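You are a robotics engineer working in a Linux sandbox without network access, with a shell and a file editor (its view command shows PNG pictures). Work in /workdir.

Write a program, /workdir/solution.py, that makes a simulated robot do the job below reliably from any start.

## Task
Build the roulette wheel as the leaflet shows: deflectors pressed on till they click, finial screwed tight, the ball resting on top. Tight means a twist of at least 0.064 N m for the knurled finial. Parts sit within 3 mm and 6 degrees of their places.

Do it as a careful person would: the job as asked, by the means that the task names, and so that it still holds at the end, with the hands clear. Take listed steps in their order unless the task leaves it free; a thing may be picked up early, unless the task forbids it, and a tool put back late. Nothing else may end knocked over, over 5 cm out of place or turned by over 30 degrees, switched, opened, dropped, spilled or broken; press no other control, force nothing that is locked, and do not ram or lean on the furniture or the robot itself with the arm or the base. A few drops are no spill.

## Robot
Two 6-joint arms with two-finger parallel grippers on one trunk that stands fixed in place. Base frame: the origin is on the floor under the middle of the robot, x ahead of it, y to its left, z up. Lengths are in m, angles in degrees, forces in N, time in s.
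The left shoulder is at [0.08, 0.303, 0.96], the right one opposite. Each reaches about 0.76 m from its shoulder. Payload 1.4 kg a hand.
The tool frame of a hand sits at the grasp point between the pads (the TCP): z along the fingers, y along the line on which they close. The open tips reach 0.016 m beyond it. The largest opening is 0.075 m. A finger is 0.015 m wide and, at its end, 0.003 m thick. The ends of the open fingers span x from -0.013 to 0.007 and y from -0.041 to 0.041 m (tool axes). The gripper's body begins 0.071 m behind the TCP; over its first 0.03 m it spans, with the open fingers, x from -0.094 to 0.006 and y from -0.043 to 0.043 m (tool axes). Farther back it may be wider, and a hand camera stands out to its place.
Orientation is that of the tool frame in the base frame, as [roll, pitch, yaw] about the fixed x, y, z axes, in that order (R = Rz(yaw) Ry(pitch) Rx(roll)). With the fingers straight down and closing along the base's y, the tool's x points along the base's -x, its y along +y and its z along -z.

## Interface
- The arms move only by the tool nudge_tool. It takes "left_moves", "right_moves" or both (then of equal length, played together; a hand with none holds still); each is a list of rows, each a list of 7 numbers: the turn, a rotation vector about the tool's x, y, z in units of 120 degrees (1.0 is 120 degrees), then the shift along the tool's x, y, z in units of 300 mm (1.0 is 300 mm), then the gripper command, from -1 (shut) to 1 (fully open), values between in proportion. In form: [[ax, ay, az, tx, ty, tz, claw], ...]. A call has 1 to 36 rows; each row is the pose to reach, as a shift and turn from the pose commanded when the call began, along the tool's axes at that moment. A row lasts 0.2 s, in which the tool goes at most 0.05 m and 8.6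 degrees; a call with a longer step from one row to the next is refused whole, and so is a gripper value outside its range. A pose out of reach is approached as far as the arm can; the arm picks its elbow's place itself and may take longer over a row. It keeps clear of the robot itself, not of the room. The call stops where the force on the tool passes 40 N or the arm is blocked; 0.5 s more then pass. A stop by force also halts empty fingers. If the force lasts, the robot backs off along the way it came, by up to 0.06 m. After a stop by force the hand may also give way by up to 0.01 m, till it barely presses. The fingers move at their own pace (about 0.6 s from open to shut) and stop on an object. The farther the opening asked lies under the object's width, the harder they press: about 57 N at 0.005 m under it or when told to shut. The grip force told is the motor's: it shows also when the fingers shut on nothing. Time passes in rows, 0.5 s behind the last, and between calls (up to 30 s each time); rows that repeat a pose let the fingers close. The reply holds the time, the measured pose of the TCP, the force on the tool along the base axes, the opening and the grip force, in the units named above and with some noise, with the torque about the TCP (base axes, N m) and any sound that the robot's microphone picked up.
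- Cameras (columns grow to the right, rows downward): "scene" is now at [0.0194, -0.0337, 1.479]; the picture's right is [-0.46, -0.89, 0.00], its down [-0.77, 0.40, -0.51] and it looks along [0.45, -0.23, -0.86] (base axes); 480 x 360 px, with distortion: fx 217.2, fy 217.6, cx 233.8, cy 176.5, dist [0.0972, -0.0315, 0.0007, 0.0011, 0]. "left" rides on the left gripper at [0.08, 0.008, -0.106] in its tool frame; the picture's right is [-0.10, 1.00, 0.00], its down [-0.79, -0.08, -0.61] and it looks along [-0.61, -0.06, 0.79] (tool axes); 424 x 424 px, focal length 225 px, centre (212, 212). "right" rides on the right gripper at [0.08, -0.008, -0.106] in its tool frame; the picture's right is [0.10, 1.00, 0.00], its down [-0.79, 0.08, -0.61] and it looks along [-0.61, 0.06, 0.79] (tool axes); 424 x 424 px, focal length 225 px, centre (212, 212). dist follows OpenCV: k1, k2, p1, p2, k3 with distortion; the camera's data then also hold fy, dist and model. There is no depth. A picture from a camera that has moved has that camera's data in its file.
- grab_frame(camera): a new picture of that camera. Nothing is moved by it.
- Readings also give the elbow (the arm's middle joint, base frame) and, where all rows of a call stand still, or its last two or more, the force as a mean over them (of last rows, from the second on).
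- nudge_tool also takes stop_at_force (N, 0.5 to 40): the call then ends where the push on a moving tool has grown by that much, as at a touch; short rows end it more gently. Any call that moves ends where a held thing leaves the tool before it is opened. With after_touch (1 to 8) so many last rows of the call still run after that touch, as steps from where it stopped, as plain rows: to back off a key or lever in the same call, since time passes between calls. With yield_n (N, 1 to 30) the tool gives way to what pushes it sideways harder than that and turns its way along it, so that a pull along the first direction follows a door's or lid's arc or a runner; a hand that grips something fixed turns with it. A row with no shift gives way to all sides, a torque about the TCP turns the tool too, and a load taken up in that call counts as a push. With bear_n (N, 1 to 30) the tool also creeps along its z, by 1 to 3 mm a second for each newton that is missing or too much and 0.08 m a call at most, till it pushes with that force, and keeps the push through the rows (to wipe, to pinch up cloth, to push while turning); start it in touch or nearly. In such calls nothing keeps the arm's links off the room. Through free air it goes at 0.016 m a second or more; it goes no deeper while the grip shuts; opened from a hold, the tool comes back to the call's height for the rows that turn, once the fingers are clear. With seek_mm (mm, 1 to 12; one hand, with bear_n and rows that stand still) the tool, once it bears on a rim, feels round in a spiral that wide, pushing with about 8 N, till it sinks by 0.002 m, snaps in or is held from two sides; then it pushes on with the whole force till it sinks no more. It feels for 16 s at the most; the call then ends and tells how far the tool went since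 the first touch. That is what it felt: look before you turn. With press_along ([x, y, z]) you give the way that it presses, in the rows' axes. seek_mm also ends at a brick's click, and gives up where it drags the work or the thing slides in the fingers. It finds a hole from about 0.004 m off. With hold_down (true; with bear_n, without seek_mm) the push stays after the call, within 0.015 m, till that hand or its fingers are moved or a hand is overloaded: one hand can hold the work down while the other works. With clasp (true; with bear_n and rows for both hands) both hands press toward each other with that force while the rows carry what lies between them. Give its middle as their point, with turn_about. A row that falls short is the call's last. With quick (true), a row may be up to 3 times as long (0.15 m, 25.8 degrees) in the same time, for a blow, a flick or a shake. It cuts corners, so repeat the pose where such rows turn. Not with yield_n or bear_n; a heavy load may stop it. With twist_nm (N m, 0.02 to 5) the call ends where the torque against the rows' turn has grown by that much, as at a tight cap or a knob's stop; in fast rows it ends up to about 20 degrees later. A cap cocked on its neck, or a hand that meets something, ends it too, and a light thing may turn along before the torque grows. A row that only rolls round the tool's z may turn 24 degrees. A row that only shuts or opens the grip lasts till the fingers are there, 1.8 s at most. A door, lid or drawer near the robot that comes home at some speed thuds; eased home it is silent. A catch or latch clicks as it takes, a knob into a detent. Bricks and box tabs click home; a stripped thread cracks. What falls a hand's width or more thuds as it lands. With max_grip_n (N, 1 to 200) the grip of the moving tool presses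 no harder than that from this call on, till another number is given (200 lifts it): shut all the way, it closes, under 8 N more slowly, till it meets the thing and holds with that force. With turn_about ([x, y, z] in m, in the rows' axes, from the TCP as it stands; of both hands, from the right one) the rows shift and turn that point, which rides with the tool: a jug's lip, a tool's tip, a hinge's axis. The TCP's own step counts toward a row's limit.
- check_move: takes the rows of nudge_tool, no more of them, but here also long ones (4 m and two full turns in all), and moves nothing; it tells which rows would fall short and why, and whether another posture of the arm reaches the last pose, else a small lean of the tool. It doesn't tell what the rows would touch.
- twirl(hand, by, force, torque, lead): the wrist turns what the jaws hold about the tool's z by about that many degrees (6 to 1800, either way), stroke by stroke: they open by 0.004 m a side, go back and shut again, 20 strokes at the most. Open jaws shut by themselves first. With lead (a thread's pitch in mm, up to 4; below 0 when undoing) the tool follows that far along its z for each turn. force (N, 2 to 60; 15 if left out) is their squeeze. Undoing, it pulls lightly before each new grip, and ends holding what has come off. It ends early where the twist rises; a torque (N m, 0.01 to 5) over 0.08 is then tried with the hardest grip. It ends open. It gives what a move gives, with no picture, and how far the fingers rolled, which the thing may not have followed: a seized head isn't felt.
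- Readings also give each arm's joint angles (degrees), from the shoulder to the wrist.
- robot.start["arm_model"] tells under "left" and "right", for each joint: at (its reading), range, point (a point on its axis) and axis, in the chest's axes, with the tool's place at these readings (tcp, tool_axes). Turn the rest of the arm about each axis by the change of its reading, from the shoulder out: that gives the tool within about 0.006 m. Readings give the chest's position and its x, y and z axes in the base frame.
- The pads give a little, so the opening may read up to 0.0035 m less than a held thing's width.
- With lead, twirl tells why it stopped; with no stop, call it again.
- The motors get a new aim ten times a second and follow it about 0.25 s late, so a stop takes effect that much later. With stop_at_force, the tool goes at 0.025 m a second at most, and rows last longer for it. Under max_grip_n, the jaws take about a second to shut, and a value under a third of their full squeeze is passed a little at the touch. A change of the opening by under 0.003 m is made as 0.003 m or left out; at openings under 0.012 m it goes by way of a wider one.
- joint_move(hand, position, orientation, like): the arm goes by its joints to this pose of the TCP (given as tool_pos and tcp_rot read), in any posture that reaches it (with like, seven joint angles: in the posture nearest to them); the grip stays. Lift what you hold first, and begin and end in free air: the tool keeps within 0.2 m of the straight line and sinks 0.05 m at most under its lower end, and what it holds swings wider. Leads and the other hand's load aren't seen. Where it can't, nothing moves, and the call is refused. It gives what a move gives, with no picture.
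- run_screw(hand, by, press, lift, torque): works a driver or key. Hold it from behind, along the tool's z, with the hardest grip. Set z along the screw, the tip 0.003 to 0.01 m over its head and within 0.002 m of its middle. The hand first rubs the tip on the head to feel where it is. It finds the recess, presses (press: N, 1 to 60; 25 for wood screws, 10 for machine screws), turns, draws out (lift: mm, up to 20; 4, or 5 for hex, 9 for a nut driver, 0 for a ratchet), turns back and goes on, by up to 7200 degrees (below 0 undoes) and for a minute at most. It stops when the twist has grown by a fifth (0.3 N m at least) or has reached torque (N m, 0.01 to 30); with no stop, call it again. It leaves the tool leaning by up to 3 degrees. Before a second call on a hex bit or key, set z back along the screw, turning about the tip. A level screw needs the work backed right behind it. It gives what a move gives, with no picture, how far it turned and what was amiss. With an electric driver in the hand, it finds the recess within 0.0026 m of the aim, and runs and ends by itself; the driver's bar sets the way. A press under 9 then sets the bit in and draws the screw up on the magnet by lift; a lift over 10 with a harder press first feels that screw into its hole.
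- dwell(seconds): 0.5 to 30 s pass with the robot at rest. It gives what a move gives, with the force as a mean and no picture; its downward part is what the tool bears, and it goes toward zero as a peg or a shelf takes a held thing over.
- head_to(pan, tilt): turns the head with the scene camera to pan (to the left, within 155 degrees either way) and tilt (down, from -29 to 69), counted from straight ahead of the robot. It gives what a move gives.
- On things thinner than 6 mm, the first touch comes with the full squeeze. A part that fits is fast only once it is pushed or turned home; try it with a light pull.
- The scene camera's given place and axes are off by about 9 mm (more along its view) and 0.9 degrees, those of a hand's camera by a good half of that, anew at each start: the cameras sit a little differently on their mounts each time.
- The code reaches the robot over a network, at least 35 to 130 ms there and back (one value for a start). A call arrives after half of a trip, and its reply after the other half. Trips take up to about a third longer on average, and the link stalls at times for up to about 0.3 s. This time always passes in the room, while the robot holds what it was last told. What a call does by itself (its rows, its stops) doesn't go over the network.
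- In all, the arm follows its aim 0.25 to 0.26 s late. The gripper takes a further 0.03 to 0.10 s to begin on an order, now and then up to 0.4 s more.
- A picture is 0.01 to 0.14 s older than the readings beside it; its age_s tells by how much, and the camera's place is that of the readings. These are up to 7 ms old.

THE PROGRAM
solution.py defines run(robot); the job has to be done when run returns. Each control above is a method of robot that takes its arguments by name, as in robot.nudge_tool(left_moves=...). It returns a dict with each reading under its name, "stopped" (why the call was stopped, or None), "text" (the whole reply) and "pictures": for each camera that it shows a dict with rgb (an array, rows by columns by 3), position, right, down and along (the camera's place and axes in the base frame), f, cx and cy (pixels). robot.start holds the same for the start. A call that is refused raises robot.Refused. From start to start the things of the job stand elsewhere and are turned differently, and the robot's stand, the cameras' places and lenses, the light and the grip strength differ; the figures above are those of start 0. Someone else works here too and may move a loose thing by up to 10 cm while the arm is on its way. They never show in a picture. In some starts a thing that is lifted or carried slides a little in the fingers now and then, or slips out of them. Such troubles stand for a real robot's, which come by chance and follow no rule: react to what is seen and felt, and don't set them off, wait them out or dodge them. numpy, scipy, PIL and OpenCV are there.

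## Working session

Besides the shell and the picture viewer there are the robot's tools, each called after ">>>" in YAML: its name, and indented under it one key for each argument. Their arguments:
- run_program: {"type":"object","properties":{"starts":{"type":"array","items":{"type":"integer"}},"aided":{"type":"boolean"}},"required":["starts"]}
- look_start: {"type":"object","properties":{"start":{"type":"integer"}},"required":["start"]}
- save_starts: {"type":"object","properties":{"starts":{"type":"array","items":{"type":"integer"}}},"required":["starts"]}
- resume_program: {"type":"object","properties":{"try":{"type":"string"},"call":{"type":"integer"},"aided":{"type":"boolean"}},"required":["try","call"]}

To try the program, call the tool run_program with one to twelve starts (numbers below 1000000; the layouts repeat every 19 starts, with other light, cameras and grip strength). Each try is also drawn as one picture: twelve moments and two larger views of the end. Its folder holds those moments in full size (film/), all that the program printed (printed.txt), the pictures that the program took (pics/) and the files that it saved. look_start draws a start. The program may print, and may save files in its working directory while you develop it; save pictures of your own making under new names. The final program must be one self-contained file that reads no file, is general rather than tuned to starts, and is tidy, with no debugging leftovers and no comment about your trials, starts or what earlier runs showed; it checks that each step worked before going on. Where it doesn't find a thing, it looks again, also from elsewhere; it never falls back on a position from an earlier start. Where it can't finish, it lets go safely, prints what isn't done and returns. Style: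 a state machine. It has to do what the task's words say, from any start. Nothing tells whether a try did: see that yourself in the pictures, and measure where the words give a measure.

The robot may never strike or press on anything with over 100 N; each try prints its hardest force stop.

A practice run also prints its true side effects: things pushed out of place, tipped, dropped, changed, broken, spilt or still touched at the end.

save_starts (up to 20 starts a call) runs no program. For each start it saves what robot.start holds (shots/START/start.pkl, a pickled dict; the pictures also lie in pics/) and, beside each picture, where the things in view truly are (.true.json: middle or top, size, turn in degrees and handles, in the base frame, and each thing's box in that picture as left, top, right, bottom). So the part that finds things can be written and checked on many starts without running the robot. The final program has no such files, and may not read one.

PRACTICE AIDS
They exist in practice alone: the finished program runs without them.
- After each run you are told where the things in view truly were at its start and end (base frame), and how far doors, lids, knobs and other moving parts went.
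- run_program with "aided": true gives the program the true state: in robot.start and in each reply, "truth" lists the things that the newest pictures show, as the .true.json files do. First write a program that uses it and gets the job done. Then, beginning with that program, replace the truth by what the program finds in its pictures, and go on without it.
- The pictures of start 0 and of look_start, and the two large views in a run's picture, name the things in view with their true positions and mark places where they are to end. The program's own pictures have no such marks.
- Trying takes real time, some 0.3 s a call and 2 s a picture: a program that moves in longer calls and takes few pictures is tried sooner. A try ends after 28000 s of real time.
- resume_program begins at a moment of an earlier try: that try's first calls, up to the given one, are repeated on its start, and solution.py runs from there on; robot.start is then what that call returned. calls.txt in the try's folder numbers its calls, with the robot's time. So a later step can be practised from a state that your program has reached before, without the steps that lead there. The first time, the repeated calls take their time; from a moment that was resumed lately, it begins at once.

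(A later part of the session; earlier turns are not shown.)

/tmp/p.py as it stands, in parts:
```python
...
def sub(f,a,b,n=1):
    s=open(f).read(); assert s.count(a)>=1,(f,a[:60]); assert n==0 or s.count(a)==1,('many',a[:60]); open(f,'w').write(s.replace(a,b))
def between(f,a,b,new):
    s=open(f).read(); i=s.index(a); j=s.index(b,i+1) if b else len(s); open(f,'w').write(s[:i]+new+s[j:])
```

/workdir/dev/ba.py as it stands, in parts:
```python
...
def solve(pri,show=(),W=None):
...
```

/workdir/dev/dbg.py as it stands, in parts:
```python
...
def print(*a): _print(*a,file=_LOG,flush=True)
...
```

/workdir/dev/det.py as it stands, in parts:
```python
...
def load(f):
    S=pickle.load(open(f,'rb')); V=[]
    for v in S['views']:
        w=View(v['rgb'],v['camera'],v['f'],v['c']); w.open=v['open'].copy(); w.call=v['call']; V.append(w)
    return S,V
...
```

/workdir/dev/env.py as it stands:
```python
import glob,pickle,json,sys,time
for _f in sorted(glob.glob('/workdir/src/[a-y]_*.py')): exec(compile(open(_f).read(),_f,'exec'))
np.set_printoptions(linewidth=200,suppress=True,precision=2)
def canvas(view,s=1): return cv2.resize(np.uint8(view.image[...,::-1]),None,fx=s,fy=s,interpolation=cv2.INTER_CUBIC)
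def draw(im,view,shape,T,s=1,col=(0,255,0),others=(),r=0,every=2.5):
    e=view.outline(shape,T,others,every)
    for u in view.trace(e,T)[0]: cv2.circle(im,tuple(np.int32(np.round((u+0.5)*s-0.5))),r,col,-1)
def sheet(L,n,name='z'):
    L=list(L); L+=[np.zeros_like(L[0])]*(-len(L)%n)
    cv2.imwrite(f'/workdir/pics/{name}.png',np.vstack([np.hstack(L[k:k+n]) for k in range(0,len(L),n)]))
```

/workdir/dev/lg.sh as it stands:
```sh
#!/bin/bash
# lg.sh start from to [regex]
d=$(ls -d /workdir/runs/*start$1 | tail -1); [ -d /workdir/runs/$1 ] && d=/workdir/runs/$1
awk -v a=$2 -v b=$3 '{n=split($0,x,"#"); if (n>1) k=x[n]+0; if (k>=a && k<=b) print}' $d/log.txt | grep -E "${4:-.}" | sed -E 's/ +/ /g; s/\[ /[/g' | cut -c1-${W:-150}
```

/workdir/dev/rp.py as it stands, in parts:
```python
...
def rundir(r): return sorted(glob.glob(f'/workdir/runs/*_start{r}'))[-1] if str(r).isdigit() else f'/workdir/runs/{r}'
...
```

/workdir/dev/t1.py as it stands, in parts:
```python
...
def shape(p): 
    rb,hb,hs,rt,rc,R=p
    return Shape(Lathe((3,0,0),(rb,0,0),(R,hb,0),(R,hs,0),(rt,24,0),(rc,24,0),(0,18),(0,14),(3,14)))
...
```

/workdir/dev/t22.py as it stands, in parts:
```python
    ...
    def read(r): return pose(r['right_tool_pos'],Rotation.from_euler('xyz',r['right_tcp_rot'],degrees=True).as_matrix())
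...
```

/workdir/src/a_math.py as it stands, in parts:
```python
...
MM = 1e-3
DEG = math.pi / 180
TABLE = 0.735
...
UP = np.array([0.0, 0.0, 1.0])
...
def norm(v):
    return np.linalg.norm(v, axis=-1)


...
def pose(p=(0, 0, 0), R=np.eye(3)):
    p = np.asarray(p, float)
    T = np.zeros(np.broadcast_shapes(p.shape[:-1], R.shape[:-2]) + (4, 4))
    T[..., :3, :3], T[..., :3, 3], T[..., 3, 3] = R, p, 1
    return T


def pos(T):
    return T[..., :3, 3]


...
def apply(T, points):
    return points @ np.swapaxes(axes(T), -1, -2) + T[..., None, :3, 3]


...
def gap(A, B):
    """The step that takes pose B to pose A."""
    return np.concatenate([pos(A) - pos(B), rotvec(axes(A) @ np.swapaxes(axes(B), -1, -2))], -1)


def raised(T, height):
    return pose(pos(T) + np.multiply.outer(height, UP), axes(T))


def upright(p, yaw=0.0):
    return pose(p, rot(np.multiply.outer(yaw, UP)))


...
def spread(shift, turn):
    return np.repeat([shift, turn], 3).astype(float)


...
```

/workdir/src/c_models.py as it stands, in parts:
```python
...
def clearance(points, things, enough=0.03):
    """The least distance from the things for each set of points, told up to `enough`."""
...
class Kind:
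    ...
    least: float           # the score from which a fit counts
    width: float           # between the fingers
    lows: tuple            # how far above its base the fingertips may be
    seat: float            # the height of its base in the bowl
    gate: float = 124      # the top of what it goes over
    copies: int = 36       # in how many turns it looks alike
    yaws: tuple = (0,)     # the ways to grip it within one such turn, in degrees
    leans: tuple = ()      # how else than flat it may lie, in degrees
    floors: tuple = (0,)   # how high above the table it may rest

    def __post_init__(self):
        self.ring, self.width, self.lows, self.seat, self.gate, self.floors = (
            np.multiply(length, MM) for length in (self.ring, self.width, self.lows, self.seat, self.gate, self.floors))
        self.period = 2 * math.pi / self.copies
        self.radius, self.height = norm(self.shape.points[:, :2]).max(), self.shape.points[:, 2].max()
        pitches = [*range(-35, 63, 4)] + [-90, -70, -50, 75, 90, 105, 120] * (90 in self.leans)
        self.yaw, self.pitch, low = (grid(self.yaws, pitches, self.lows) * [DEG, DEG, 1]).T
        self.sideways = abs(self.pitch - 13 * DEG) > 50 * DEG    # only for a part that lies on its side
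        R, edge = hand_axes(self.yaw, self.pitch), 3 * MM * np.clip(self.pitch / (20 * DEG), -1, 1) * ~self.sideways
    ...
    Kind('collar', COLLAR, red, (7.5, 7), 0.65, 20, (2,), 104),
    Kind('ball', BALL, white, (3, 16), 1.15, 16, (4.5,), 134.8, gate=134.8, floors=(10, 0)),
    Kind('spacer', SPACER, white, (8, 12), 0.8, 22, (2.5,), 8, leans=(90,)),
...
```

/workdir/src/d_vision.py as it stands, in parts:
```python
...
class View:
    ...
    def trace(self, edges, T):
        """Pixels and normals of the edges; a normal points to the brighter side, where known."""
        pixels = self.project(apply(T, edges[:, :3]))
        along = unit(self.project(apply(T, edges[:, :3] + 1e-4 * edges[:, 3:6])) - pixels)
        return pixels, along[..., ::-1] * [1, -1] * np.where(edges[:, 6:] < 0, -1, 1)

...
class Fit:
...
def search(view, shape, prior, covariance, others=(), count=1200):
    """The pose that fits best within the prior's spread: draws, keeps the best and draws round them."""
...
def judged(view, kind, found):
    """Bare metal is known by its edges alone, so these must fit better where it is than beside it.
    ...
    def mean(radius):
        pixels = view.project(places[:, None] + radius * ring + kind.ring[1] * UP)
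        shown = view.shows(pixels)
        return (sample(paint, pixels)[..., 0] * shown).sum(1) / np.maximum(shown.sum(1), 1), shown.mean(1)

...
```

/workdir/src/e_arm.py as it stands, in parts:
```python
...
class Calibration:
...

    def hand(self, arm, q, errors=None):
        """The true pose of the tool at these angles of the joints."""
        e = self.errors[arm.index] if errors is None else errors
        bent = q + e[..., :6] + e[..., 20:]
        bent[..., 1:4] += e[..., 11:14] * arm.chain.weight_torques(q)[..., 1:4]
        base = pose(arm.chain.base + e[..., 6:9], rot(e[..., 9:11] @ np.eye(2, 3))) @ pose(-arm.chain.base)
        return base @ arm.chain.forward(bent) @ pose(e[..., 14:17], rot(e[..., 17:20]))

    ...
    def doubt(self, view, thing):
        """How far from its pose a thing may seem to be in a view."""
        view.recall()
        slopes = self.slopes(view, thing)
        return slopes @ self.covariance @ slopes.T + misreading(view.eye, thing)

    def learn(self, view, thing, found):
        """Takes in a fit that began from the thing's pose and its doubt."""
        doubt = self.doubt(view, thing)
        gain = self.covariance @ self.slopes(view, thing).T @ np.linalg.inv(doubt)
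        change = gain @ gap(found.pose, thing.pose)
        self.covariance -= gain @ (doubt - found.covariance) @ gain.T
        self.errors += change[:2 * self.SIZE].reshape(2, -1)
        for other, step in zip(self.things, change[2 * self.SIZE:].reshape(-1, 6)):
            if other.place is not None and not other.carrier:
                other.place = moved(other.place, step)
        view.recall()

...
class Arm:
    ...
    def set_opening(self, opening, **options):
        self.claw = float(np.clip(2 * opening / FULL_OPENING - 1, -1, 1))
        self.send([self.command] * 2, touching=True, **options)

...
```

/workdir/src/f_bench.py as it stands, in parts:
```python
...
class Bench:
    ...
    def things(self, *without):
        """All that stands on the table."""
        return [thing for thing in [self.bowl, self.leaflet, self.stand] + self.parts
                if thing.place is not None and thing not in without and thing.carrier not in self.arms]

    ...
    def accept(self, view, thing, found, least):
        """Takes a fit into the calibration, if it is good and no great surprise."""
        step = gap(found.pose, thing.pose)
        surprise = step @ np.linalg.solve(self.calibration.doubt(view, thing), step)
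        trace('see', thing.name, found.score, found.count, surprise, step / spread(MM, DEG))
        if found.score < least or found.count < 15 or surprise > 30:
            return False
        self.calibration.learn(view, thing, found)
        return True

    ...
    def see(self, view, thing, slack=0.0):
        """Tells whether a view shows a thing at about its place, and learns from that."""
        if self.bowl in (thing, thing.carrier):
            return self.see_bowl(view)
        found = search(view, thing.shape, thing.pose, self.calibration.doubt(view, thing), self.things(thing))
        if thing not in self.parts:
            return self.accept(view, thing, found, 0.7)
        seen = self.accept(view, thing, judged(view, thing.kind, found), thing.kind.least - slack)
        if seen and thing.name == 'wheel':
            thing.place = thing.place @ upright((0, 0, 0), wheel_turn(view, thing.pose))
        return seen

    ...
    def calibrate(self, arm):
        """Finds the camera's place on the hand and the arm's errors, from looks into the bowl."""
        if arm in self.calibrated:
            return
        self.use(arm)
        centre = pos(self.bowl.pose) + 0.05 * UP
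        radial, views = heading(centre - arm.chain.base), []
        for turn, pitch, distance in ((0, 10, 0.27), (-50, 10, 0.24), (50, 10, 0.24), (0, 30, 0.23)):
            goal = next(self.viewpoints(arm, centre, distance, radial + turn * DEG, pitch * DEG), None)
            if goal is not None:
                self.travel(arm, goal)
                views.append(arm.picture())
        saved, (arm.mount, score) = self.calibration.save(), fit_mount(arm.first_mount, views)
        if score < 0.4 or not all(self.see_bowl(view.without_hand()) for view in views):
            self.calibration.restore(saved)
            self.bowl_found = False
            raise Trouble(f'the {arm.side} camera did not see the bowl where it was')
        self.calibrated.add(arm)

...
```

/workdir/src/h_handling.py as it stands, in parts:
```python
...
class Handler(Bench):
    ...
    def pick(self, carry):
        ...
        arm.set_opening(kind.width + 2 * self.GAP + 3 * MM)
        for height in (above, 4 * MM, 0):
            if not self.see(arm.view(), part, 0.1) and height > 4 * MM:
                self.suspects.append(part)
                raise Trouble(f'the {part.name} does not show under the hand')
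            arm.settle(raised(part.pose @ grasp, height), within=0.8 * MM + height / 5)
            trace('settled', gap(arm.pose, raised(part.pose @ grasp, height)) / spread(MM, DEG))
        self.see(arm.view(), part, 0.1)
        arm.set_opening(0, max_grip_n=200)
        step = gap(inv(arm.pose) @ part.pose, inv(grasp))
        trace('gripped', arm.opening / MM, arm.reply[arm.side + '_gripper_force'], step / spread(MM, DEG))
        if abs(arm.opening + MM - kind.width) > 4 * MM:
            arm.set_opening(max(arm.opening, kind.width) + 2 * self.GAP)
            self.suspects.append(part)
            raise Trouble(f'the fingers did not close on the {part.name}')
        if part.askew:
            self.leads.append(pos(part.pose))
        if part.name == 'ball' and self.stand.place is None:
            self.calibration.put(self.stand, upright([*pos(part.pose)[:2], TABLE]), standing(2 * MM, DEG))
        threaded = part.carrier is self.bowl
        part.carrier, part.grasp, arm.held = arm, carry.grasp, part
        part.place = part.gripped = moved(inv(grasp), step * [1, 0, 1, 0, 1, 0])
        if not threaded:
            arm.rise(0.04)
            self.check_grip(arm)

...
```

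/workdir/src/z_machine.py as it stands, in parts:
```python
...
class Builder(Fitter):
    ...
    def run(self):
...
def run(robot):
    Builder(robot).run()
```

View /workdir/pics/z.png

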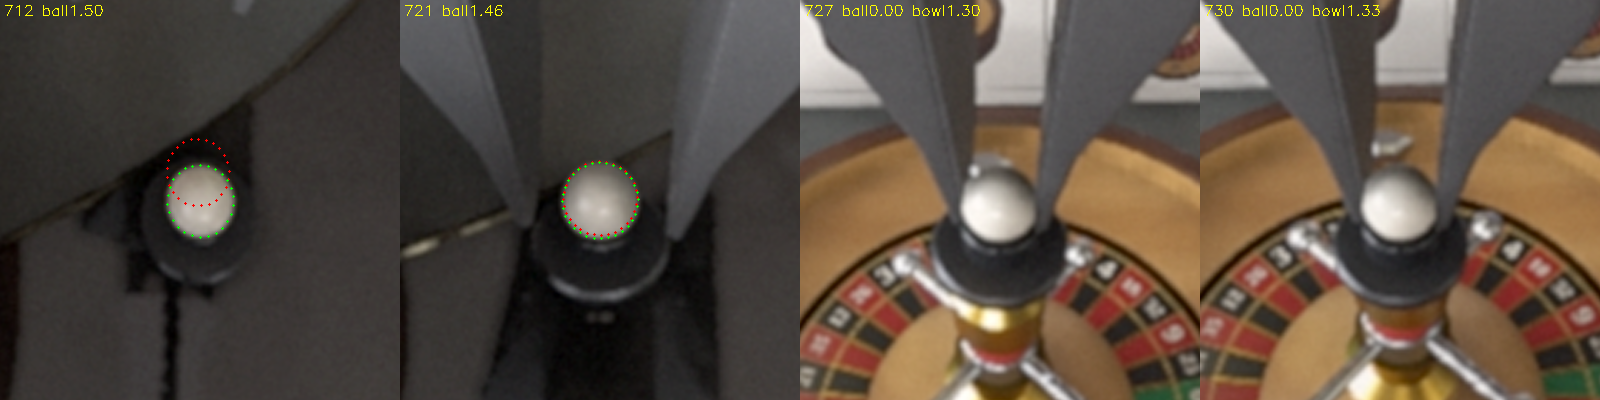

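```bash
cd /workdir && grep -n "ball" runs/046_start47/log.txt | sed -E 's/ +/ /g' | cut -c1-150 | head -50; cat dev/dbg.py
```

```text
85:see ball 1.53 20 0.50 [-0.31 0.09 7.05 -0.01 -0.01 -0. ] #19
86:see ball 1.47 16 0.88 [-5.64 -0.08 5.09 -0.08 -0.19 0.02] #45
87:see ball 1.44 15 0.28 [-4.54 2.26 5.69 -0.15 0.02 0.01] #21
88:see ball 1.36 10 0.45 [-4.7 5.53 3.88 -0.55 0.07 0.03] #35
89:try ball [ 0.39 -0.5 0.75] 0.00 [True, True, False] #69
90:found ball [ 0.39 -0.5 0.75] 0.00 #69
148:see ball 1.41 16 0.33 [-2.19 0.64 2.23 0.35 -0.33 -0.02] #83
187:see ball 1.52 22 0.84 [ 0.02 0.76 5.81 -0.03 0.22 0.01] #103
207:see ball 1.25 10 0.04 [-1.4 1.08 1.68 0.42 -0.17 -0. ] #119
210:see ball 1.44 13 0.25 [-3.93 4. 4.2 0.12 -0.41 -0.01] #121
238:see ball 1.49 21 0.71 [-2.57 0.52 5.99 0.22 -0.15 -0.01] #136
460:see ball 1.50 22 0.68 [-2.63 -0. 3.1 -0.12 -0.37 0.02] #348
493: TRUTH ball bearing [ 0. 0. 25.] yaw 204.0 tilt 0
742:carry ball 0.64 right 5.00 seat [0. 0. 0.13] #708
744:see ball 1.50 26 26.68 [-7.46 3.46 4.66 -0.03 -0.6 -0.08] #712
746:carry ball 0.64 right 5.00 seat [0. 0. 0.13] #712
748:see ball 1.49 26 4.84 [-4.79 2.25 5.4 -0.08 -0.32 -0.02] #715
750:see ball 1.49 29 3.67 [-3.31 1.9 3.91 -0.42 -0.19 0.03] #717
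752:see ball 1.44 32 3.43 [-2.95 1.1 2.72 0.06 -0.45 -0.03] #719
754:see ball 1.46 32 2.28 [-2.34 1.04 2.62 -0.19 -0.45 -0. ] #721
766:carry ball 0.55 right 5.00 seat [0. 0. 0.13] #733
777:carry ball 0.56 right 5.00 seat [0. 0. 0.13] #740
788:carry ball 0.56 right 5.00 seat [0. 0. 0.13] #747
799:carry ball 0.56 right 5.00 seat [0. 0. 0.13] #754
810:carry ball 0.56 right 5.00 seat [0. 0. 0.13] #763
821:carry ball 1.04 right 5.00 table [ 0.44 -0.12 0.73] #771
825:SET_DOWN: the ball did not get down to the table
828:carry ball 0.95 right 5.00 table [ 0.38 -0.14 0.73] #778
832:SET_DOWN: the ball did not get down to the table
835:carry ball 0.99 right 5.00 table [ 0.5 -0.14 0.73] #784
839:SET_DOWN: the ball did not get down to the table
844:Not done: ball

import pickle, time, traceback
np.set_printoptions(linewidth=200,suppress=True,precision=2)
class Rec:
    def __init__(s,robot): s.r=robot; s.start=robot.start; s.Refused=robot.Refused; s.log=[]; s.pics=0; s.marks=[]
    def __getattr__(s,name):
        def call(**kw):
            try: rep=getattr(s.r,name)(**kw)
            except s.Refused as e: s.log.append((name,kw,{'refused':str(e)},None)); raise
            if name!='grab_frame': rep={k:v for k,v in rep.items() if k!='pictures'}
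            s.log.append((name,kw,rep,None))
            if name=='grab_frame': rep['pictures'][kw['camera']]['call']=len(s.log)
            if rep.get('heard'): print('   HEARD',rep['heard'],'call',len(s.log))
            if rep.get('stopped'): print('   STOPPED',str(rep['stopped'])[:80],'call',len(s.log))
            return rep
        return call
_print=print
_LOG=open('log.txt','w')
def print(*a): _print(*a,file=_LOG,flush=True)
def show_truth(robot,name):
    T=[r for n,kw,r,_ in robot.log if n=='grab_frame'][-1].get('truth') or []; bw=[t for t in T if 'bowl' in t['name']]
    for t in T:
        if name in t['name'] and bw and norm(np.subtract(t['centre'],bw[0]['centre'])[:2])<0.15:
            B=upright([*bw[0]['centre'][:2],TABLE],bw[0]['yaw']*DEG); print('  TRUTH',t['name'],(np.array(t['centre'])-pos(B))@axes(B)*1e3,'yaw',t['yaw']-bw[0]['yaw'],'tilt',t['tilt'])
_verify=Builder.on_verify
def _v(self):
    name=self.carry.part.name
    try: return _verify(self)
    finally: show_truth(self.robot,name)
Builder.on_verify=_v
_accept=Bench.accept
def _a(self,view,thing,found,*a,**k):
    ROBOT.marks.append((view.call,thing.name,view.camera,thing.pose,found.pose,found.score)); global _CALL; _CALL=view.call
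    r=_accept(self,view,thing,found,*a,**k); _CALL=None; return r
Bench.accept=_a; _CALL=None
_held=Bench.see_held
def _h(self,view,*a,**k):
    p=view.arm.held; T=p.pose; r=_held(self,view,*a,**k); ROBOT.marks.append((view.call,p.name,view.camera,T,p.pose,0.0)); return r
Bench.see_held=_h
_init=HandView.__init__
def _i(self,arm,picture): _init(self,arm,picture); self.call=picture.get('call',0)
HandView.__init__=_i
def trace(*items):
    if items[0]=='STATE': items+=('cpu',int(time.process_time()))
    print(*[f'{x:.2f}' if isinstance(x,float) else x for x in items],f'#{_CALL or len(ROBOT.log)}')
def run(robot):
    global ROBOT,B
    ROBOT=Rec(robot); B=Builder(ROBOT)
    try: B.run()
    except Exception: print(traceback.format_exc()); _print(traceback.format_exc()[-400:])
    _print('left',[k.name for k,_ in B.todo],'cpu',int(time.process_time()))
    pickle.dump((robot.start,ROBOT.log,ROBOT.marks),open('log.pkl','wb'))
```

```bash
cd /workdir && cat dev/t_ball.py; cat > dev/t_b2.py <<'EOF'
import sys,pickle,os
sys.path.insert(0,'/workdir/dev'); from rp import *
import numpy as np
np.set_printoptions(precision=1,suppress=True,linewidth=200)
for r in sys.argv[1:]:
    d=rundir(r); start,log,marks=pickle.load(open(d+'/log.pkl','rb'))
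    print(r)
    for m in marks:
        if m[1]=='ball' and m[5]>0:
            T=[t for t in (log[m[0]-1][2].get('truth') or []) if t['name']=='ball' or t['name'].endswith(' ball')]
            tr=np.array(T[0]['centre'])*1e3 if T else None
            print(m[0],'prior',m[3][:3,3]*1e3+[0,0,8],'found',m[4][:3,3]*1e3+[0,0,8],'true',tr,'eye',m[2][:3,3]*1e3)
EOF
python3 dev/t_b2.py 47 46 42 | cut -c1-170
```

```text
exec(open('/workdir/dev/env.py').read())
import os
for d in sorted(glob.glob('/workdir/runs/0[34]*')):
    if not os.path.exists(d+'/log.pkl'): continue
    try: start,log,marks=pickle.load(open(d+'/log.pkl','rb'))
    except Exception as e: continue
    M=[m for m in marks or [] if m[1]=='ball' and m[5]>1.15 and m[4][2,3]<0.77]
    if len(M)<3: continue
    I=np.zeros((3,3)); b=np.zeros(3); zs=[]; raw=[]
    for m in M:
        t=Thing(BALL,m[4]); C=misreading(pos(m[2]),t)[:3,:3]+np.eye(3)*(1.0*MM)**2
        W=np.linalg.inv(C); I+=W; b+=W@t.centre; zs.append(np.linalg.solve(I,b)[2]-0.753); raw.append((norm(pos(m[2])-t.centre),t.centre[2]-0.753,m[3][2,3]-0.745))
    print(os.path.basename(d),'z',np.round(np.array(zs)*1e3,1)[-8:],'raw',' '.join(f'{a:.2f}:{z*1e3:.0f}' for a,z,p in raw[-8:]),'prior',round(raw[-1][2]*1e3))
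47
19 prior [ 385.6 -504.9  753. ] found [ 385.3 -504.8  760.1] true [ 386. -509.  753.] eye [ 355.9 -496.2  977.9]
45 prior [ 385.9 -505.   754.9] found [ 380.3 -505.1  760. ] true [ 386. -509.  753.] eye [ 221.1 -529.2  986.1]
21 prior [ 385.6 -504.8  753.5] found [ 381.1 -502.5  759.2] true [ 386. -509.  753.] eye [ 203.5 -424.8  987.7]
35 prior [ 385.7 -504.7  753.4] found [ 381.  -499.2  757.3] true [ 386. -509.  753.] eye [ 129.2 -235.5 1037.8]
83 prior [ 385.6 -504.8  753.3] found [ 383.4 -504.2  755.6] true [ 386. -509.  753.] eye [ 218.2 -416.6  961.6]
103 prior [ 385.2 -504.7  753.5] found [ 385.3 -504.   759.3] true [ 386. -509.  753.] eye [ 371.8 -475.9  962.3]
119 prior [ 385.5 -504.6  753.1] found [ 384.1 -503.5  754.8] true [ 386. -509.  753.] eye [ 121.6 -269.9 1067.5]
121 prior [ 385.5 -504.6  753.2] found [ 381.6 -500.6  757.4] true [ 386. -509.  753.] eye [ 207.5 -311.5  960.2]
136 prior [ 385.  -504.6  753.4] found [ 382.4 -504.1  759.4] true [ 386. -509.  753.] eye [ 300.  -483.1  957.2]
348 prior [ 383.8 -504.7  753.3] found [ 381.2 -504.7  756.4] true [ 386. -509.  753.] eye [ 263.6 -509.4  919.2]
712 prior [ 385.5 -505.5  753. ] found [ 378.  -502.1  757.7] true [ 380. -507.  753.] eye [ 340.3 -475.8  925.3]
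715 prior [ 385.  -505.4  753.4] found [ 380.2 -503.1  758.8] true [ 380. -507.  753.] eye [ 304.7 -467.6  913.2]
717 prior [ 385.  -505.4  753.4] found [ 381.6 -503.5  757.3] true [ 380. -507.  753.] eye [ 303.  -469.5  886.8]
719 prior [ 384.9 -505.3  753.5] found [ 382.  -504.2  756.2] true [ 380. -507.  753.] eye [ 304.3 -470.   869.5]
721 prior [ 384.9 -505.3  753.6] found [ 382.5 -504.3  756.2] true [ 380. -507.  753.] eye [ 304.6 -469.9  865.8]
46
66 prior [ 377.3 -511.9  753. ] found [ 377.2 -511.8  753.3] true [ 374. -513.  753.] eye [ 286.6 -456.2  919.9]
16 prior [ 377.3 -511.9  753.1] found [ 375.8 -510.3  753.7] true [ 374. -513.  753.] eye [ 347.7 -501.5  981. ]
46 prior [ 375.9 -510.7  754.8] found [ 375.9 -511.5  753.8] true [ 374. -513.  753.] eye [ 230.4 -596.   985.4]
22 prior [ 376.2 -511.   753.5] found [ 376.2 -512.   752.5] true [ 374. -513.  753.] eye [ 209.2 -429.4  987. ]
256 prior [ 375.1 -511.3  753.3] found [ 374.6 -511.5  753.8] true [ 374. -513.  753.] eye [ 349.4 -523.2  915.2]
291 prior [ 374.9 -511.5  753. ] found [ 374.6 -511.7  752.9] true [ 374. -513.  753.] eye [ 281.6 -575.2  917.5]
753 prior [ 375.4 -513.   752.3] found [ 374.9 -512.6  753.5] true [ 373. -512.  753.] eye [ 331.7 -480.3  924.1]
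756 prior [ 375.4 -513.   752.3] found [ 374.8 -513.3  752.7] true [ 373. -512.  753.] eye [ 304.  -457.5  911.4]
758 prior [ 375.4 -513.   752.4] found [ 375.  -512.8  753.2] true [ 373. -512.  753.] eye [ 302.7 -459.4  883.4]
761 prior [ 375.3 -513.   752.5] found [ 375.5 -513.2  752.2] true [ 373. -512.  753.] eye [ 303.7 -457.1  866.9]
763 prior [ 375.3 -513.   752.5] found [ 375.6 -513.4  752.3] true [ 373. -512.  753.] eye [ 303.2 -458.6  863.4]
42
21 prior [ 295.8 -523.4  753. ] found [ 294.2 -522.8  761.3] true [ 295. -522.  753.] eye [ 218.4 -495.7  986.3]
31 prior [ 296.3 -523.5  754.9] found [ 306.  -546.1  726.3] true [ 295. -522.  753.] eye [ 178.1 -268.4 1038.4]
51 prior [ 296.3 -523.1  753. ] found [ 296.1 -522.9  757.2] true [ 295. -522.  753.] eye [ 258.5 -486.3  925.6]
306 prior [ 294.5 -520.6  755.1] found [ 293.7 -521.3  756.8] true [ 295. -522.  753.] eye [ 233.2 -530.9  916.7]
677 prior [ 294.9 -521.3  754.3] found [ 293.3 -520.6  757.6] true [ 295. -522.  753.] eye [ 256.3 -485.4  926.5]
680 prior [ 294.6 -521.3  754.7] found [ 293.1 -522.6  757.5] true [ 295. -522.  753.] eye [ 209.3 -560.5  926.5]
682 prior [ 294.7 -521.4  754.4] found [ 293.  -522.6  756.7] true [ 295. -522.  753.] eye [ 212.2 -561.3  897.7]
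684 prior [ 294.7 -521.5  754.1] found [ 294.  -521.6  755.4] true [ 295. -522.  753.] eye [ 213.6 -561.3  882.9]
686 prior [ 294.6 -521.5  754.4] found [ 293.8 -521.7  755.6] true [ 295. -522.  753.] eye [ 212.7 -560.6  879.6]
```

```bash
cd /workdir && cat > dev/t_mv.py <<'EOF'
"""t_mv.py run... : when did loose things move by >=2 mm without being the carried part"""
import sys,pickle,os,re
sys.path.insert(0,'/workdir/dev'); from rp import *
import numpy as np
for r in sys.argv[1:]:
    d=rundir(r); start,log,marks=pickle.load(open(d+'/log.pkl','rb'))
    print('==',os.path.basename(d)); last={}
    carries=[(int(l.split('#')[-1]),l.split()[1]) for l in open(d+'/log.txt') if l.startswith('carry')]
    for k,(n,kw,rep,_) in enumerate(log):
        if n!='grab_frame': continue
        for t in rep.get('truth') or []:
            if 'centre' not in t or 'defl' in t['name']: continue
            c=np.array(t['centre'])*1e3
            if t['name'] in last:
                k0,c0=last[t['name']]
                if np.linalg.norm(c-c0)>=2 and c0[2]<770:
                    who=[nm for kk,nm in carries if kk<=k+1 and kk>=k0-25]
                    who=list(dict.fromkeys(who))
                    if not any(w in t['name'].split()[-1] or w in t['name'] and w!='ball' for w in who): print(t['name'],k0,k+1,c0,c-c0,who)
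            last[t['name']]=(k+1,c)
EOF
python3 dev/t_mv.py 47 48 46 42 41 38 39 51 44 45 | cut -c1-170; grep -h "gripped 1[3-5]" runs/04[2-6]*/log.txt | sed -E 's/ +/ /g' | cut -c1-80
```

```text
== 046_start47
wooden cone 58 60 [438. -68. 756.] [-51.  27.  -7.] []
ball stand 405 415 [ 386. -509.  741.] [-4.  2.  0.] ['wheel']
roulette ball 363 418 [ 386. -509.  753.] [-4.  2.  0.] ['bearing', 'wheel']
ball stand 427 433 [ 382. -507.  741.] [-2.  0.  0.] ['wheel']
roulette ball 427 495 [ 382. -507.  753.] [-2.  0.  0.] ['wheel', 'cone']
ball stand 721 727 [ 380. -507.  741.] [ 62. 186. 153.] ['ball']
== 046_start48
numbered wheel 69 73 [ 567. -615.  752.] [ -8. -42.   0.] []
numbered wheel 73 75 [ 559. -657.  752.] [-11. -54.   0.] []
roulette ball 502 531 [ 369. -528.  753.] [-4.  3.  0.] ['wheel']
ball stand 521 531 [ 369. -528.  741.] [-4.  3.  0.] ['wheel']
== 046_start46
== 046_start42
== 046_start41
cross handle 121 123 [421. -65. 740.] [ 49. -37.   0.] ['cone']
== 046_start38
== 044_start39
== 044_start51
ball stand 443 448 [ 628. -172.  741.] [-3.  0.  0.] ['wheel']
== 044_start44
cross handle 219 222 [441. 262. 740.] [18. 24.  0.] ['deflector']
== 044_start45
ball stand 723 726 [ 633. -166.  741.] [ 1. -4.  0.] ['wheel', 'ball']
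ball stand 767 772 [ 633. -170.  741.] [-8.  2.  0.] ['wheel']
ball stand 798 801 [ 625. -168.  741.] [-9.  2.  0.] ['wheel']
ball stand 844 847 [ 615. -166.  741.] [-10.   3.   0.] ['wheel', 'ball']
ball stand 911 914 [ 605. -162.  741.] [-2.  0.  0.] ['wheel']
gripped 14.00 59.20 [-1.41 -0.09 -1.25 0.04 -0.12 0.03] #705
gripped 13.80 53.00 [ 0.38 0.12 -0.25 -0.11 0.15 -0.17] #161
gripped 14.10 53.50 [-0.25 0.13 -0.23 -0. -0.14 -0.07] #660
gripped 13.70 53.80 [ 0.08 0.41 0.59 -0.01 -0.06 -0.08] #272
gripped 14.10 58.50 [-0.63 -0.37 -1.26 -0.09 -0.03 0.13] #629
gripped 13.70 54.10 [ 0.09 -0.04 -1.43 0.13 0.02 0.03] #201
gripped 14.10 54.20 [ 0.06 0.14 0.59 0.02 -0.15 0.08] #1117
gripped 13.60 50.30 [ 0.25 -0.35 0.55 0.05 -0.11 0.24] #321
gripped 13.60 50.00 [ 0.2 -0.43 -0.28 -0.17 -0.13 -0.06] #524
gripped 14.00 50.40 [-0.17 2.95 -1.3 -0.42 0.13 -0.29] #724
gripped 13.60 52.40 [-0.8 0.06 -1.18 -0.04 -0.11 -0.09] #227
gripped 13.90 52.20 [-2.27 -0.85 -1.62 0.12 -0.13 0.16] #371
gripped 13.90 51.90 [ 0.86 -0.17 0.84 -0.19 0.18 -0.08] #397
gripped 13.90 52.00 [-1.75 -0.4 -0.47 0.19 -0.03 -0.11] #927
gripped 14.00 56.80 [ 1.03 -1.28 0.04 0.1 0.03 -0.04] #786
gripped 15.00 51.20 [ 0.08 -0.4 -0.47 -0.1 0.09 0.1 ] #718
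gripped 15.00 53.90 [ 0.46 -0.18 -0.57 -0.14 0.09 -0.04] #687
gripped 13.60 56.40 [-1.15 -0.9 0.9 0.13 -0.14 0.13] #196
gripped 13.40 56.10 [ 2.12 -0.67 2.7 0.04 0.18 0.25] #244
gripped 14.10 55.80 [ 0.38 -0.32 0.02 0.11 -0.16 0.3 ] #764
gripped 14.60 57.80 [ 1.68 -0.16 -0.48 0.27 0.02 -0.09] #722
gripped 13.70 55.80 [-1.97 0.6 -0.67 0.31 -0.17 -0.18] #320
```

```bash
cd /workdir && W=140 dev/lg.sh 47 385 440 'carry|STATE|down|gripped|wheel|:' | head -50; cat > dev/t_tr.py <<'EOF'
import sys,pickle,os
sys.path.insert(0,'/workdir/dev'); from rp import *
d=rundir(sys.argv[1]); start,log,marks=pickle.load(open(d+'/log.pkl','rb'))
a,b=int(sys.argv[2]),int(sys.argv[3])
for k in range(a,b):
    n,kw,rep,_=log[k-1]
    if n=='grab_frame': print(k,[(t['name'][-6:],t['centre'],t['tilt']) for t in rep.get('truth') or [] if any(w in t['name'] for w in sys.argv[4:])])
EOF
python3 dev/t_tr.py 47 395 436 wheel stand | cut -c1-170
```

```text
STATE VERIFY 8 665.00 cpu 103 #386
STATE CHOOSE 7 665.00 cpu 104 #387
carry wheel 2.53 right 41.00 table [0.46 -0.56 0.73] #387
STATE INSPECT 7 665.00 cpu 109 #387
see wheel 0.75 296 0.19 [0.12 -0.18 0.43 -0.1 0.02 0. ] #390
STATE CHOOSE 7 674.40 cpu 109 #390
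carry wheel 2.54 right 41.00 table [0.46 -0.56 0.73] #390
STATE PICK 7 674.40 cpu 115 #390
see wheel 0.86 254 0.73 [-0.03 -0.04 -0.22 -0.1 -0.08 -0. ] #393
see wheel 0.78 302 5.04 [0.67 -0.58 0.36 0.07 0.19 0. ] #395
see wheel 0.73 305 6.77 [0.53 0.26 -0.18 0.19 0.29 0.05] #398
see wheel 0.74 298 6.96 [0.25 -0.6 0.31 0.09 0.28 -0.02] #402
gripped 23.20 58.00 [-0.75 -0.68 -0.68 -0.13 -0.09 -0.1 ] #403
STATE SET_DOWN 7 694.40 cpu 116 #404
down [2.95 -2.01 3.04 -0.35 -0.9 -0.08] [-0.8 0.3 2. ] #410
STATE CHOOSE 7 707.40 cpu 117 #413
carry wheel 0.65 right 5.00 seat [0. 0. 0.03] #413
STATE INSPECT 7 707.40 cpu 119 #413
see wheel 0.90 276 5.17 [-5.43 2.72 1.8 -0. 0.3 -0.15] #415
STATE CHOOSE 7 711.90 cpu 119 #415
carry wheel 0.63 right 5.00 seat [0. 0. 0.03] #415
STATE PICK 7 711.90 cpu 121 #415
see wheel 0.96 273 26.98 [-0.91 0.37 1.92 -0.23 1.05 0.04] #418
see wheel 0.98 271 18.27 [-0.31 0.31 0.49 -0.08 0.82 0.05] #420
see wheel 0.97 277 14.82 [-0.69 -0.56 0.28 0.13 0.57 -0.04] #422
see wheel 0.92 278 10.53 [0.25 -0.01 0.85 -0.09 0.4 0.02] #427
gripped 21.90 58.10 [-0.93 0.84 -1.27 -0.08 -0.59 -0.21] #428
STATE FIT 7 729.90 cpu 123 #429
395 [(' wheel', [0.601, -0.649, 0.752], 0), (' stand', [0.386, -0.509, 0.741], 0)]
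398 [(' wheel', [0.601, -0.649, 0.752], 0), (' stand', [0.386, -0.509, 0.741], 0)]
402 [(' wheel', [0.601, -0.649, 0.752], 0), (' stand', [0.386, -0.509, 0.741], 0)]
405 [(' wheel', [0.593, -0.643, 0.772], 2), (' stand', [0.386, -0.509, 0.741], 0)]
415 [(' wheel', [0.46, -0.562, 0.754], 1), (' stand', [0.382, -0.507, 0.741], 1)]
418 [(' wheel', [0.46, -0.562, 0.754], 1), (' stand', [0.382, -0.507, 0.741], 1)]
420 [(' wheel', [0.46, -0.562, 0.754], 1), (' stand', [0.382, -0.507, 0.741], 1)]
422 [(' wheel', [0.46, -0.562, 0.754], 1), (' stand', [0.382, -0.507, 0.741], 1)]
427 [(' wheel', [0.46, -0.562, 0.754], 1), (' stand', [0.382, -0.507, 0.741], 1)]
433 [(' wheel', [0.443, -0.323, 0.905], 1), (' stand', [0.38, -0.507, 0.741], 0)]
435 [(' wheel', [0.445, -0.324, 0.89], 1), (' stand', [0.38, -0.507, 0.741], 0)]
```

```bash
cd /workdir && head -30 src/a_math.py && cat dev/p.py && cp -r src dev/bak/s046 && cat > /tmp/e.py <<'EOF'
exec(open('dev/p.py').read())
between('h_handling',"        discs = spots[:, None]","        return upright(spots, self.random",
"""        taken = KDTree(np.vstack([apply(thing.pose, thing.shape.points)[:, :2] for thing in self.things(part)]))
        spots = spots[(taken.query(spots[:, :2])[0] > part.kind.radius + 0.018)
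                      & (clearance(spots[:, None] + 0.02 * UP, [self.leaflet], 0.08) > 0.07)]
""")
EOF
sed -n 1,154p src/b_shapes.py
```

```text
"""Builds the roulette wheel of the leaflet.

Lengths are in metres and angles in radians.  A pose is a 4 x 4 matrix; "true" poses are those in
the table's frame, as the cameras measure them, "read" poses those that the motors report.
"""
import math
from dataclasses import dataclass
from enum import Enum

import cv2
import numpy as np
from scipy.spatial import ConvexHull
from scipy.spatial.transform import Rotation

MM = 1e-3
DEG = math.pi / 180
TABLE = 0.735
PLATE_CORNER = np.array([0.16, 0.44, 0.85])    # of the plate on which the arms stand
UP = np.array([0.0, 0.0, 1.0])


# ------------------------------------------------------------------------------------ geometry

def norm(v):
    return np.linalg.norm(v, axis=-1)


def unit(v):
    return v / (norm(v)[..., None] + 1e-12)

import re
def sub(f,a,b,n=1):
    s=open(f).read(); assert s.count(a)>=1,(f,a[:60]); assert n==0 or s.count(a)==1,('many',a[:60]); open(f,'w').write(s.replace(a,b))
def between(f,a,b,new):
    s=open(f).read(); i=s.index(a); j=s.index(b,i+1) if b else len(s); open(f,'w').write(s[:i]+new+s[j:])


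# -------------------------------------------------------------------------------------- shapes
# A solid tells its signed distance from points, and the edges that it shows to an eye, as rows of
# point, tangent and side: 1 or -1 where it is known which side of the edge is brighter, else 0.

NO_EDGES = np.zeros((0, 7))


def line_edge(a, b, spacing, side=0):
    count = max(1, round(norm(b - a) / spacing))
    points = a + np.outer((np.arange(count) + 0.5) / count, b - a)
    return np.column_stack([points, np.tile(unit(b - a), (count, 1)), np.full(count, side)])


def ring_edge(radius, height, spacing, side=0):
    count = int(np.clip(2 * math.pi * radius / spacing, 10, 100))
    angle = np.arange(count) * 2 * math.pi / count
    return np.column_stack([radius * level(angle) + height * UP, level(angle + math.pi / 2),
                            np.full(count, side)])


def carry_edges(T, edges):
    return np.column_stack([apply(T, edges[:, :3]), edges[:, 3:6] @ axes(T).T, edges[:, 6]])


class Lathe:
    """A solid of revolution, from its outline: radius and height in mm, anticlockwise.

    A third number marks a corner that shows as an edge, and gives its side (1: brighter inside).
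    """
    CELL, MARGIN = 0.1 * MM, 30

    def __init__(self, *outline, sides=True):
        self.sides = sides
        self.corners = np.array([c[:2] for c in outline], float) * MM
        self.creases = [(c[0] * MM, c[1] * MM, c[2]) for c in outline if len(c) > 2]
        cells = np.round(self.corners / self.CELL).astype(np.int32) + self.MARGIN
        cells[self.corners[:, 0] == 0, 0] = 0
        solid = np.zeros(cells.max(0)[::-1] + self.MARGIN, np.uint8)
        cv2.fillPoly(solid, [cells], 1)
        self.map = self.CELL * (cv2.distanceTransform(1 - solid, cv2.DIST_L2, 5)
                                - cv2.distanceTransform(solid, cv2.DIST_L2, 5))
        self.points = np.vstack([ring_edge(r, z, 4 * MM)[:, :3] for r, z in self.corners])

    def distance(self, p):
        column = np.hypot(p[..., 0], p[..., 1]) / self.CELL + self.MARGIN
        row = p[..., 2] / self.CELL + self.MARGIN
        i, j = np.clip(row, 0, len(self.map) - 1), np.minimum(column, self.map.shape[1] - 1)
        near = self.map[(i + 0.5).astype(int), (j + 0.5).astype(int)]
        beyond = np.hypot(row - i, column - j) * self.CELL
        return np.where(beyond > 0, np.hypot(near, beyond), near)

    def edges(self, eye, spacing):
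        found = [NO_EDGES] + [ring_edge(r, z, spacing, side) for r, z, side in self.creases]
        for (r0, z0), (r1, z1) in zip(self.corners, np.roll(self.corners, -1, 0)):
            if self.sides and z1 - z0 > 2 * MM:
                cosine = (r0 + (r1 - r0) / (z1 - z0) * (eye[2] - z0)) / max(norm(eye[:2]), 1e-6)
                for sign in (1, -1) if abs(cosine) < 1 else ():
                    out = level(heading(eye) + sign * math.acos(cosine))
                    found.append(line_edge(r0 * out + z0 * UP, r1 * out + z1 * UP, spacing))
        return np.vstack(found)


class Block:
    """The convex hull of some corners, given in mm."""

    def __init__(self, corners, spacing=4 * MM):
        hull = ConvexHull(np.array(corners, float) * MM)
        self.corners = hull.points
        self.planes = np.unique(hull.equations.round(6), axis=0)
        self.creases = [hull.points[np.delete(hull.simplices[face], k)]
                        for face, others in enumerate(hull.neighbors) for k, other in enumerate(others)
                        if other > face and hull.equations[face, :3] @ hull.equations[other, :3] < 0.97]
        self.points = np.vstack([self.corners, self.edges(None, spacing)[:, :3]])

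    def distance(self, p):
        return (p @ self.planes[:, :3].T + self.planes[:, 3]).max(-1)

    def edges(self, eye, spacing):
        return np.vstack([line_edge(a, b, spacing) for a, b in self.creases])


class Ball:
    def __init__(self, radius, side=0):
        self.radius, self.side = radius * MM, side
        self.points = self.radius * unit(np.array([p for p in np.ndindex(3, 3, 3) if p != (1, 1, 1)]) - 1.0)

    def distance(self, p):
        return norm(p) - self.radius

    def edges(self, eye, spacing):
        height = self.radius ** 2 / max(norm(eye), 1.1 * self.radius)
        ring = ring_edge(math.sqrt(self.radius ** 2 - height ** 2), height, spacing, self.side)
        return carry_edges(pose(R=swing_onto(UP, eye)), ring)


class Wire:
    """Straight edges alone, for things whose volume does not matter."""

    def __init__(self, lines):
        self.lines = np.array(lines, float)
        self.points = self.lines.reshape(-1, 3)

    def distance(self, p):
        return np.ones(p.shape[:-1])

    def edges(self, eye, spacing):
        return np.vstack([line_edge(a, b, spacing) for a, b in self.lines])


def swing_onto(a, b):
    """The least rotation that turns direction a into direction b."""
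    axis = np.cross(a, b)
    return rot(unit(axis) * np.arctan2(norm(axis), dot(a, b))[..., None])


class Shape:
    """A union of solids, each given alone or with its pose."""

    def __init__(self, *solids):
        self.solids = [s if isinstance(s, tuple) else (s, np.eye(4)) for s in solids]
        self.points = np.vstack([apply(T, solid.points) for solid, T in self.solids])
        self.centre = (self.points.min(0) + self.points.max(0)) / 2
        self.reach = norm(self.points - self.centre).max()

    def distance(self, p):
        return np.min([solid.distance((p - pos(T)) @ axes(T)) for solid, T in self.solids], 0)

    def hides(self, points, eye):
        """Which of the points this shape hides from the eye."""
        ray = unit(eye - points)
        nearest = dot(self.centre - points, ray)
        half = np.sqrt(np.maximum(self.reach ** 2 - dot(self.centre - points, self.centre - points)
                                  + nearest ** 2, 0))
        enter, leave = np.maximum(nearest - half, 0), np.minimum(nearest + half, norm(eye - points))
        hidden = leave > enter
        along = enter[hidden, None] + np.outer((leave - enter)[hidden], np.linspace(0.08, 1, 40) ** 1.7)
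        inside = self.distance(points[hidden, None] + along[..., None] * ray[hidden, None]) < -0.3 * MM
        hidden[hidden] = inside.any(1)
        return hidden

    def edges(self, eye, spacing):
        edges = np.vstack([carry_edges(T, solid.edges((eye - pos(T)) @ axes(T), spacing))
                           for solid, T in self.solids])
        return edges[~self.hides(edges[:, :3], eye)]


def box(xs, ys, zs):
    return [(x, y, z) for x in xs for y in ys for z in zs]


def at_mm(x, y, z, turn=(0, 0, 0)):
    return pose(np.array([x, y, z]) * MM, rot(turn))
```

```bash
cd /workdir && cat > /tmp/e.py <<'EOF'
exec(open('dev/p.py').read())
H,F,C,E,A='src/h_handling.py','src/f_bench.py','src/c_models.py','src/e_arm.py','src/a_math.py'
sub(A,"from scipy.spatial import ConvexHull","from scipy.spatial import ConvexHull, KDTree")
between(H,"        discs = spots[:, None]","        return upright(spots, self.random",
"""        taken = KDTree(np.vstack([apply(thing.pose, thing.shape.points)[:, :2] for thing in self.things(part)]))
        spots = spots[(taken.query(spots[:, :2])[0] > part.kind.radius + 0.018)
                      & (clearance(spots[:, None] + 0.02 * UP, [self.leaflet], 0.08) > 0.07)]
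""")
sub(H,"""        centre = pos(self.bowl.pose)
        spots = self.random""","""        if part.name == 'ball' and part.carrier and self.stand.place is not None:
            return raised(self.stand.pose, part.kind.floors[0])[None]
        centre = pos(self.bowl.pose)
        spots = self.random""")
sub(H,"""        if part.name == 'ball' and self.stand.place is None:""","""        if part.name == 'ball' and part.pose[2, 3] > TABLE + kind.floors.mean():""")
sub(H,"arm.set_opening(0, max_grip_n=200)","arm.set_opening(0, max_grip_n=kind.grip)")
sub(C,"""    floors: tuple = (0,)   # how high above the table it may rest
""","""    floors: tuple = (0,)   # how high above the table it may rest
    grip: float = 200      # the hardest grip on it, in N
""")
sub(C,"""16, (4.5,), 134.8, gate=134.8, floors=(10, 0)),""","""16, (5,), 134.8, gate=134.8, floors=(10, 0), grip=16),""")
sub(E,'''    def hand(self, arm, q, errors=None):''','''    def loosen(self, thing):
        """Allows that a thing was nudged, or does not rest quite flat."""
        span = self.span(thing)
        self.covariance[span, span] += np.array([4 * MM, 4 * MM, 0.8 * MM, 0.7 * DEG, 0.7 * DEG, 2 * DEG]) ** 2

    def hand(self, arm, q, errors=None):''')
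sub(E,'''    def learn(self, view, thing, found):''','''    def surprise(self, view, thing, found):
        step = gap(found.pose, thing.pose)
        return step @ np.linalg.solve(self.doubt(view, thing), step)

    def learn(self, view, thing, found):''')
between(F,"        step = gap(found.pose, thing.pose)","        if found.score < least or",
"""        surprise = self.calibration.surprise(view, thing, found)
        trace('see', thing.name, found.score, found.count, surprise, gap(found.pose, thing.pose) / spread(MM, DEG))
""")
between(F,"        found = search(view, thing.shape, thing.pose, self.calibration.doubt(view, thing), self.things(thing))","        if seen and thing.name == 'wheel'",
"""
        def best_fit():
            return search(view, thing.shape, thing.pose, self.calibration.doubt(view, thing), self.things(thing))

        if thing not in self.parts:
            return self.accept(view, thing, best_fit(), 0.7)
        found = judged(view, thing.kind, best_fit())
        if found.score > thing.kind.least and found.count >= 15 and self.calibration.surprise(view, thing, found) > 12:
            trace('nudged', thing.name)
            self.calibration.loosen(thing)
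            found = judged(view, thing.kind, best_fit())
        seen = self.accept(view, thing, found, thing.kind.least - slack)
""")
EOF
python3 /tmp/e.py && ./mk.sh dbg && python3 dev/names.py; grep -h "^see " runs/046*/log.txt | grep -v bowl | awk '{ if ($5>12 && $3>0.3) print $2, $3, $5 }' | sort | awk '{n[$1]++} END {for (k in n) print k, n[k]}'; grep -h "^see " runs/046*/log.txt | grep -v bowl | wc -l
```

```text
2316 solution.py
cross 7
wheel 20
ball 4
turret 2
leaflet 12
deflector 7
collar 1
1351
```

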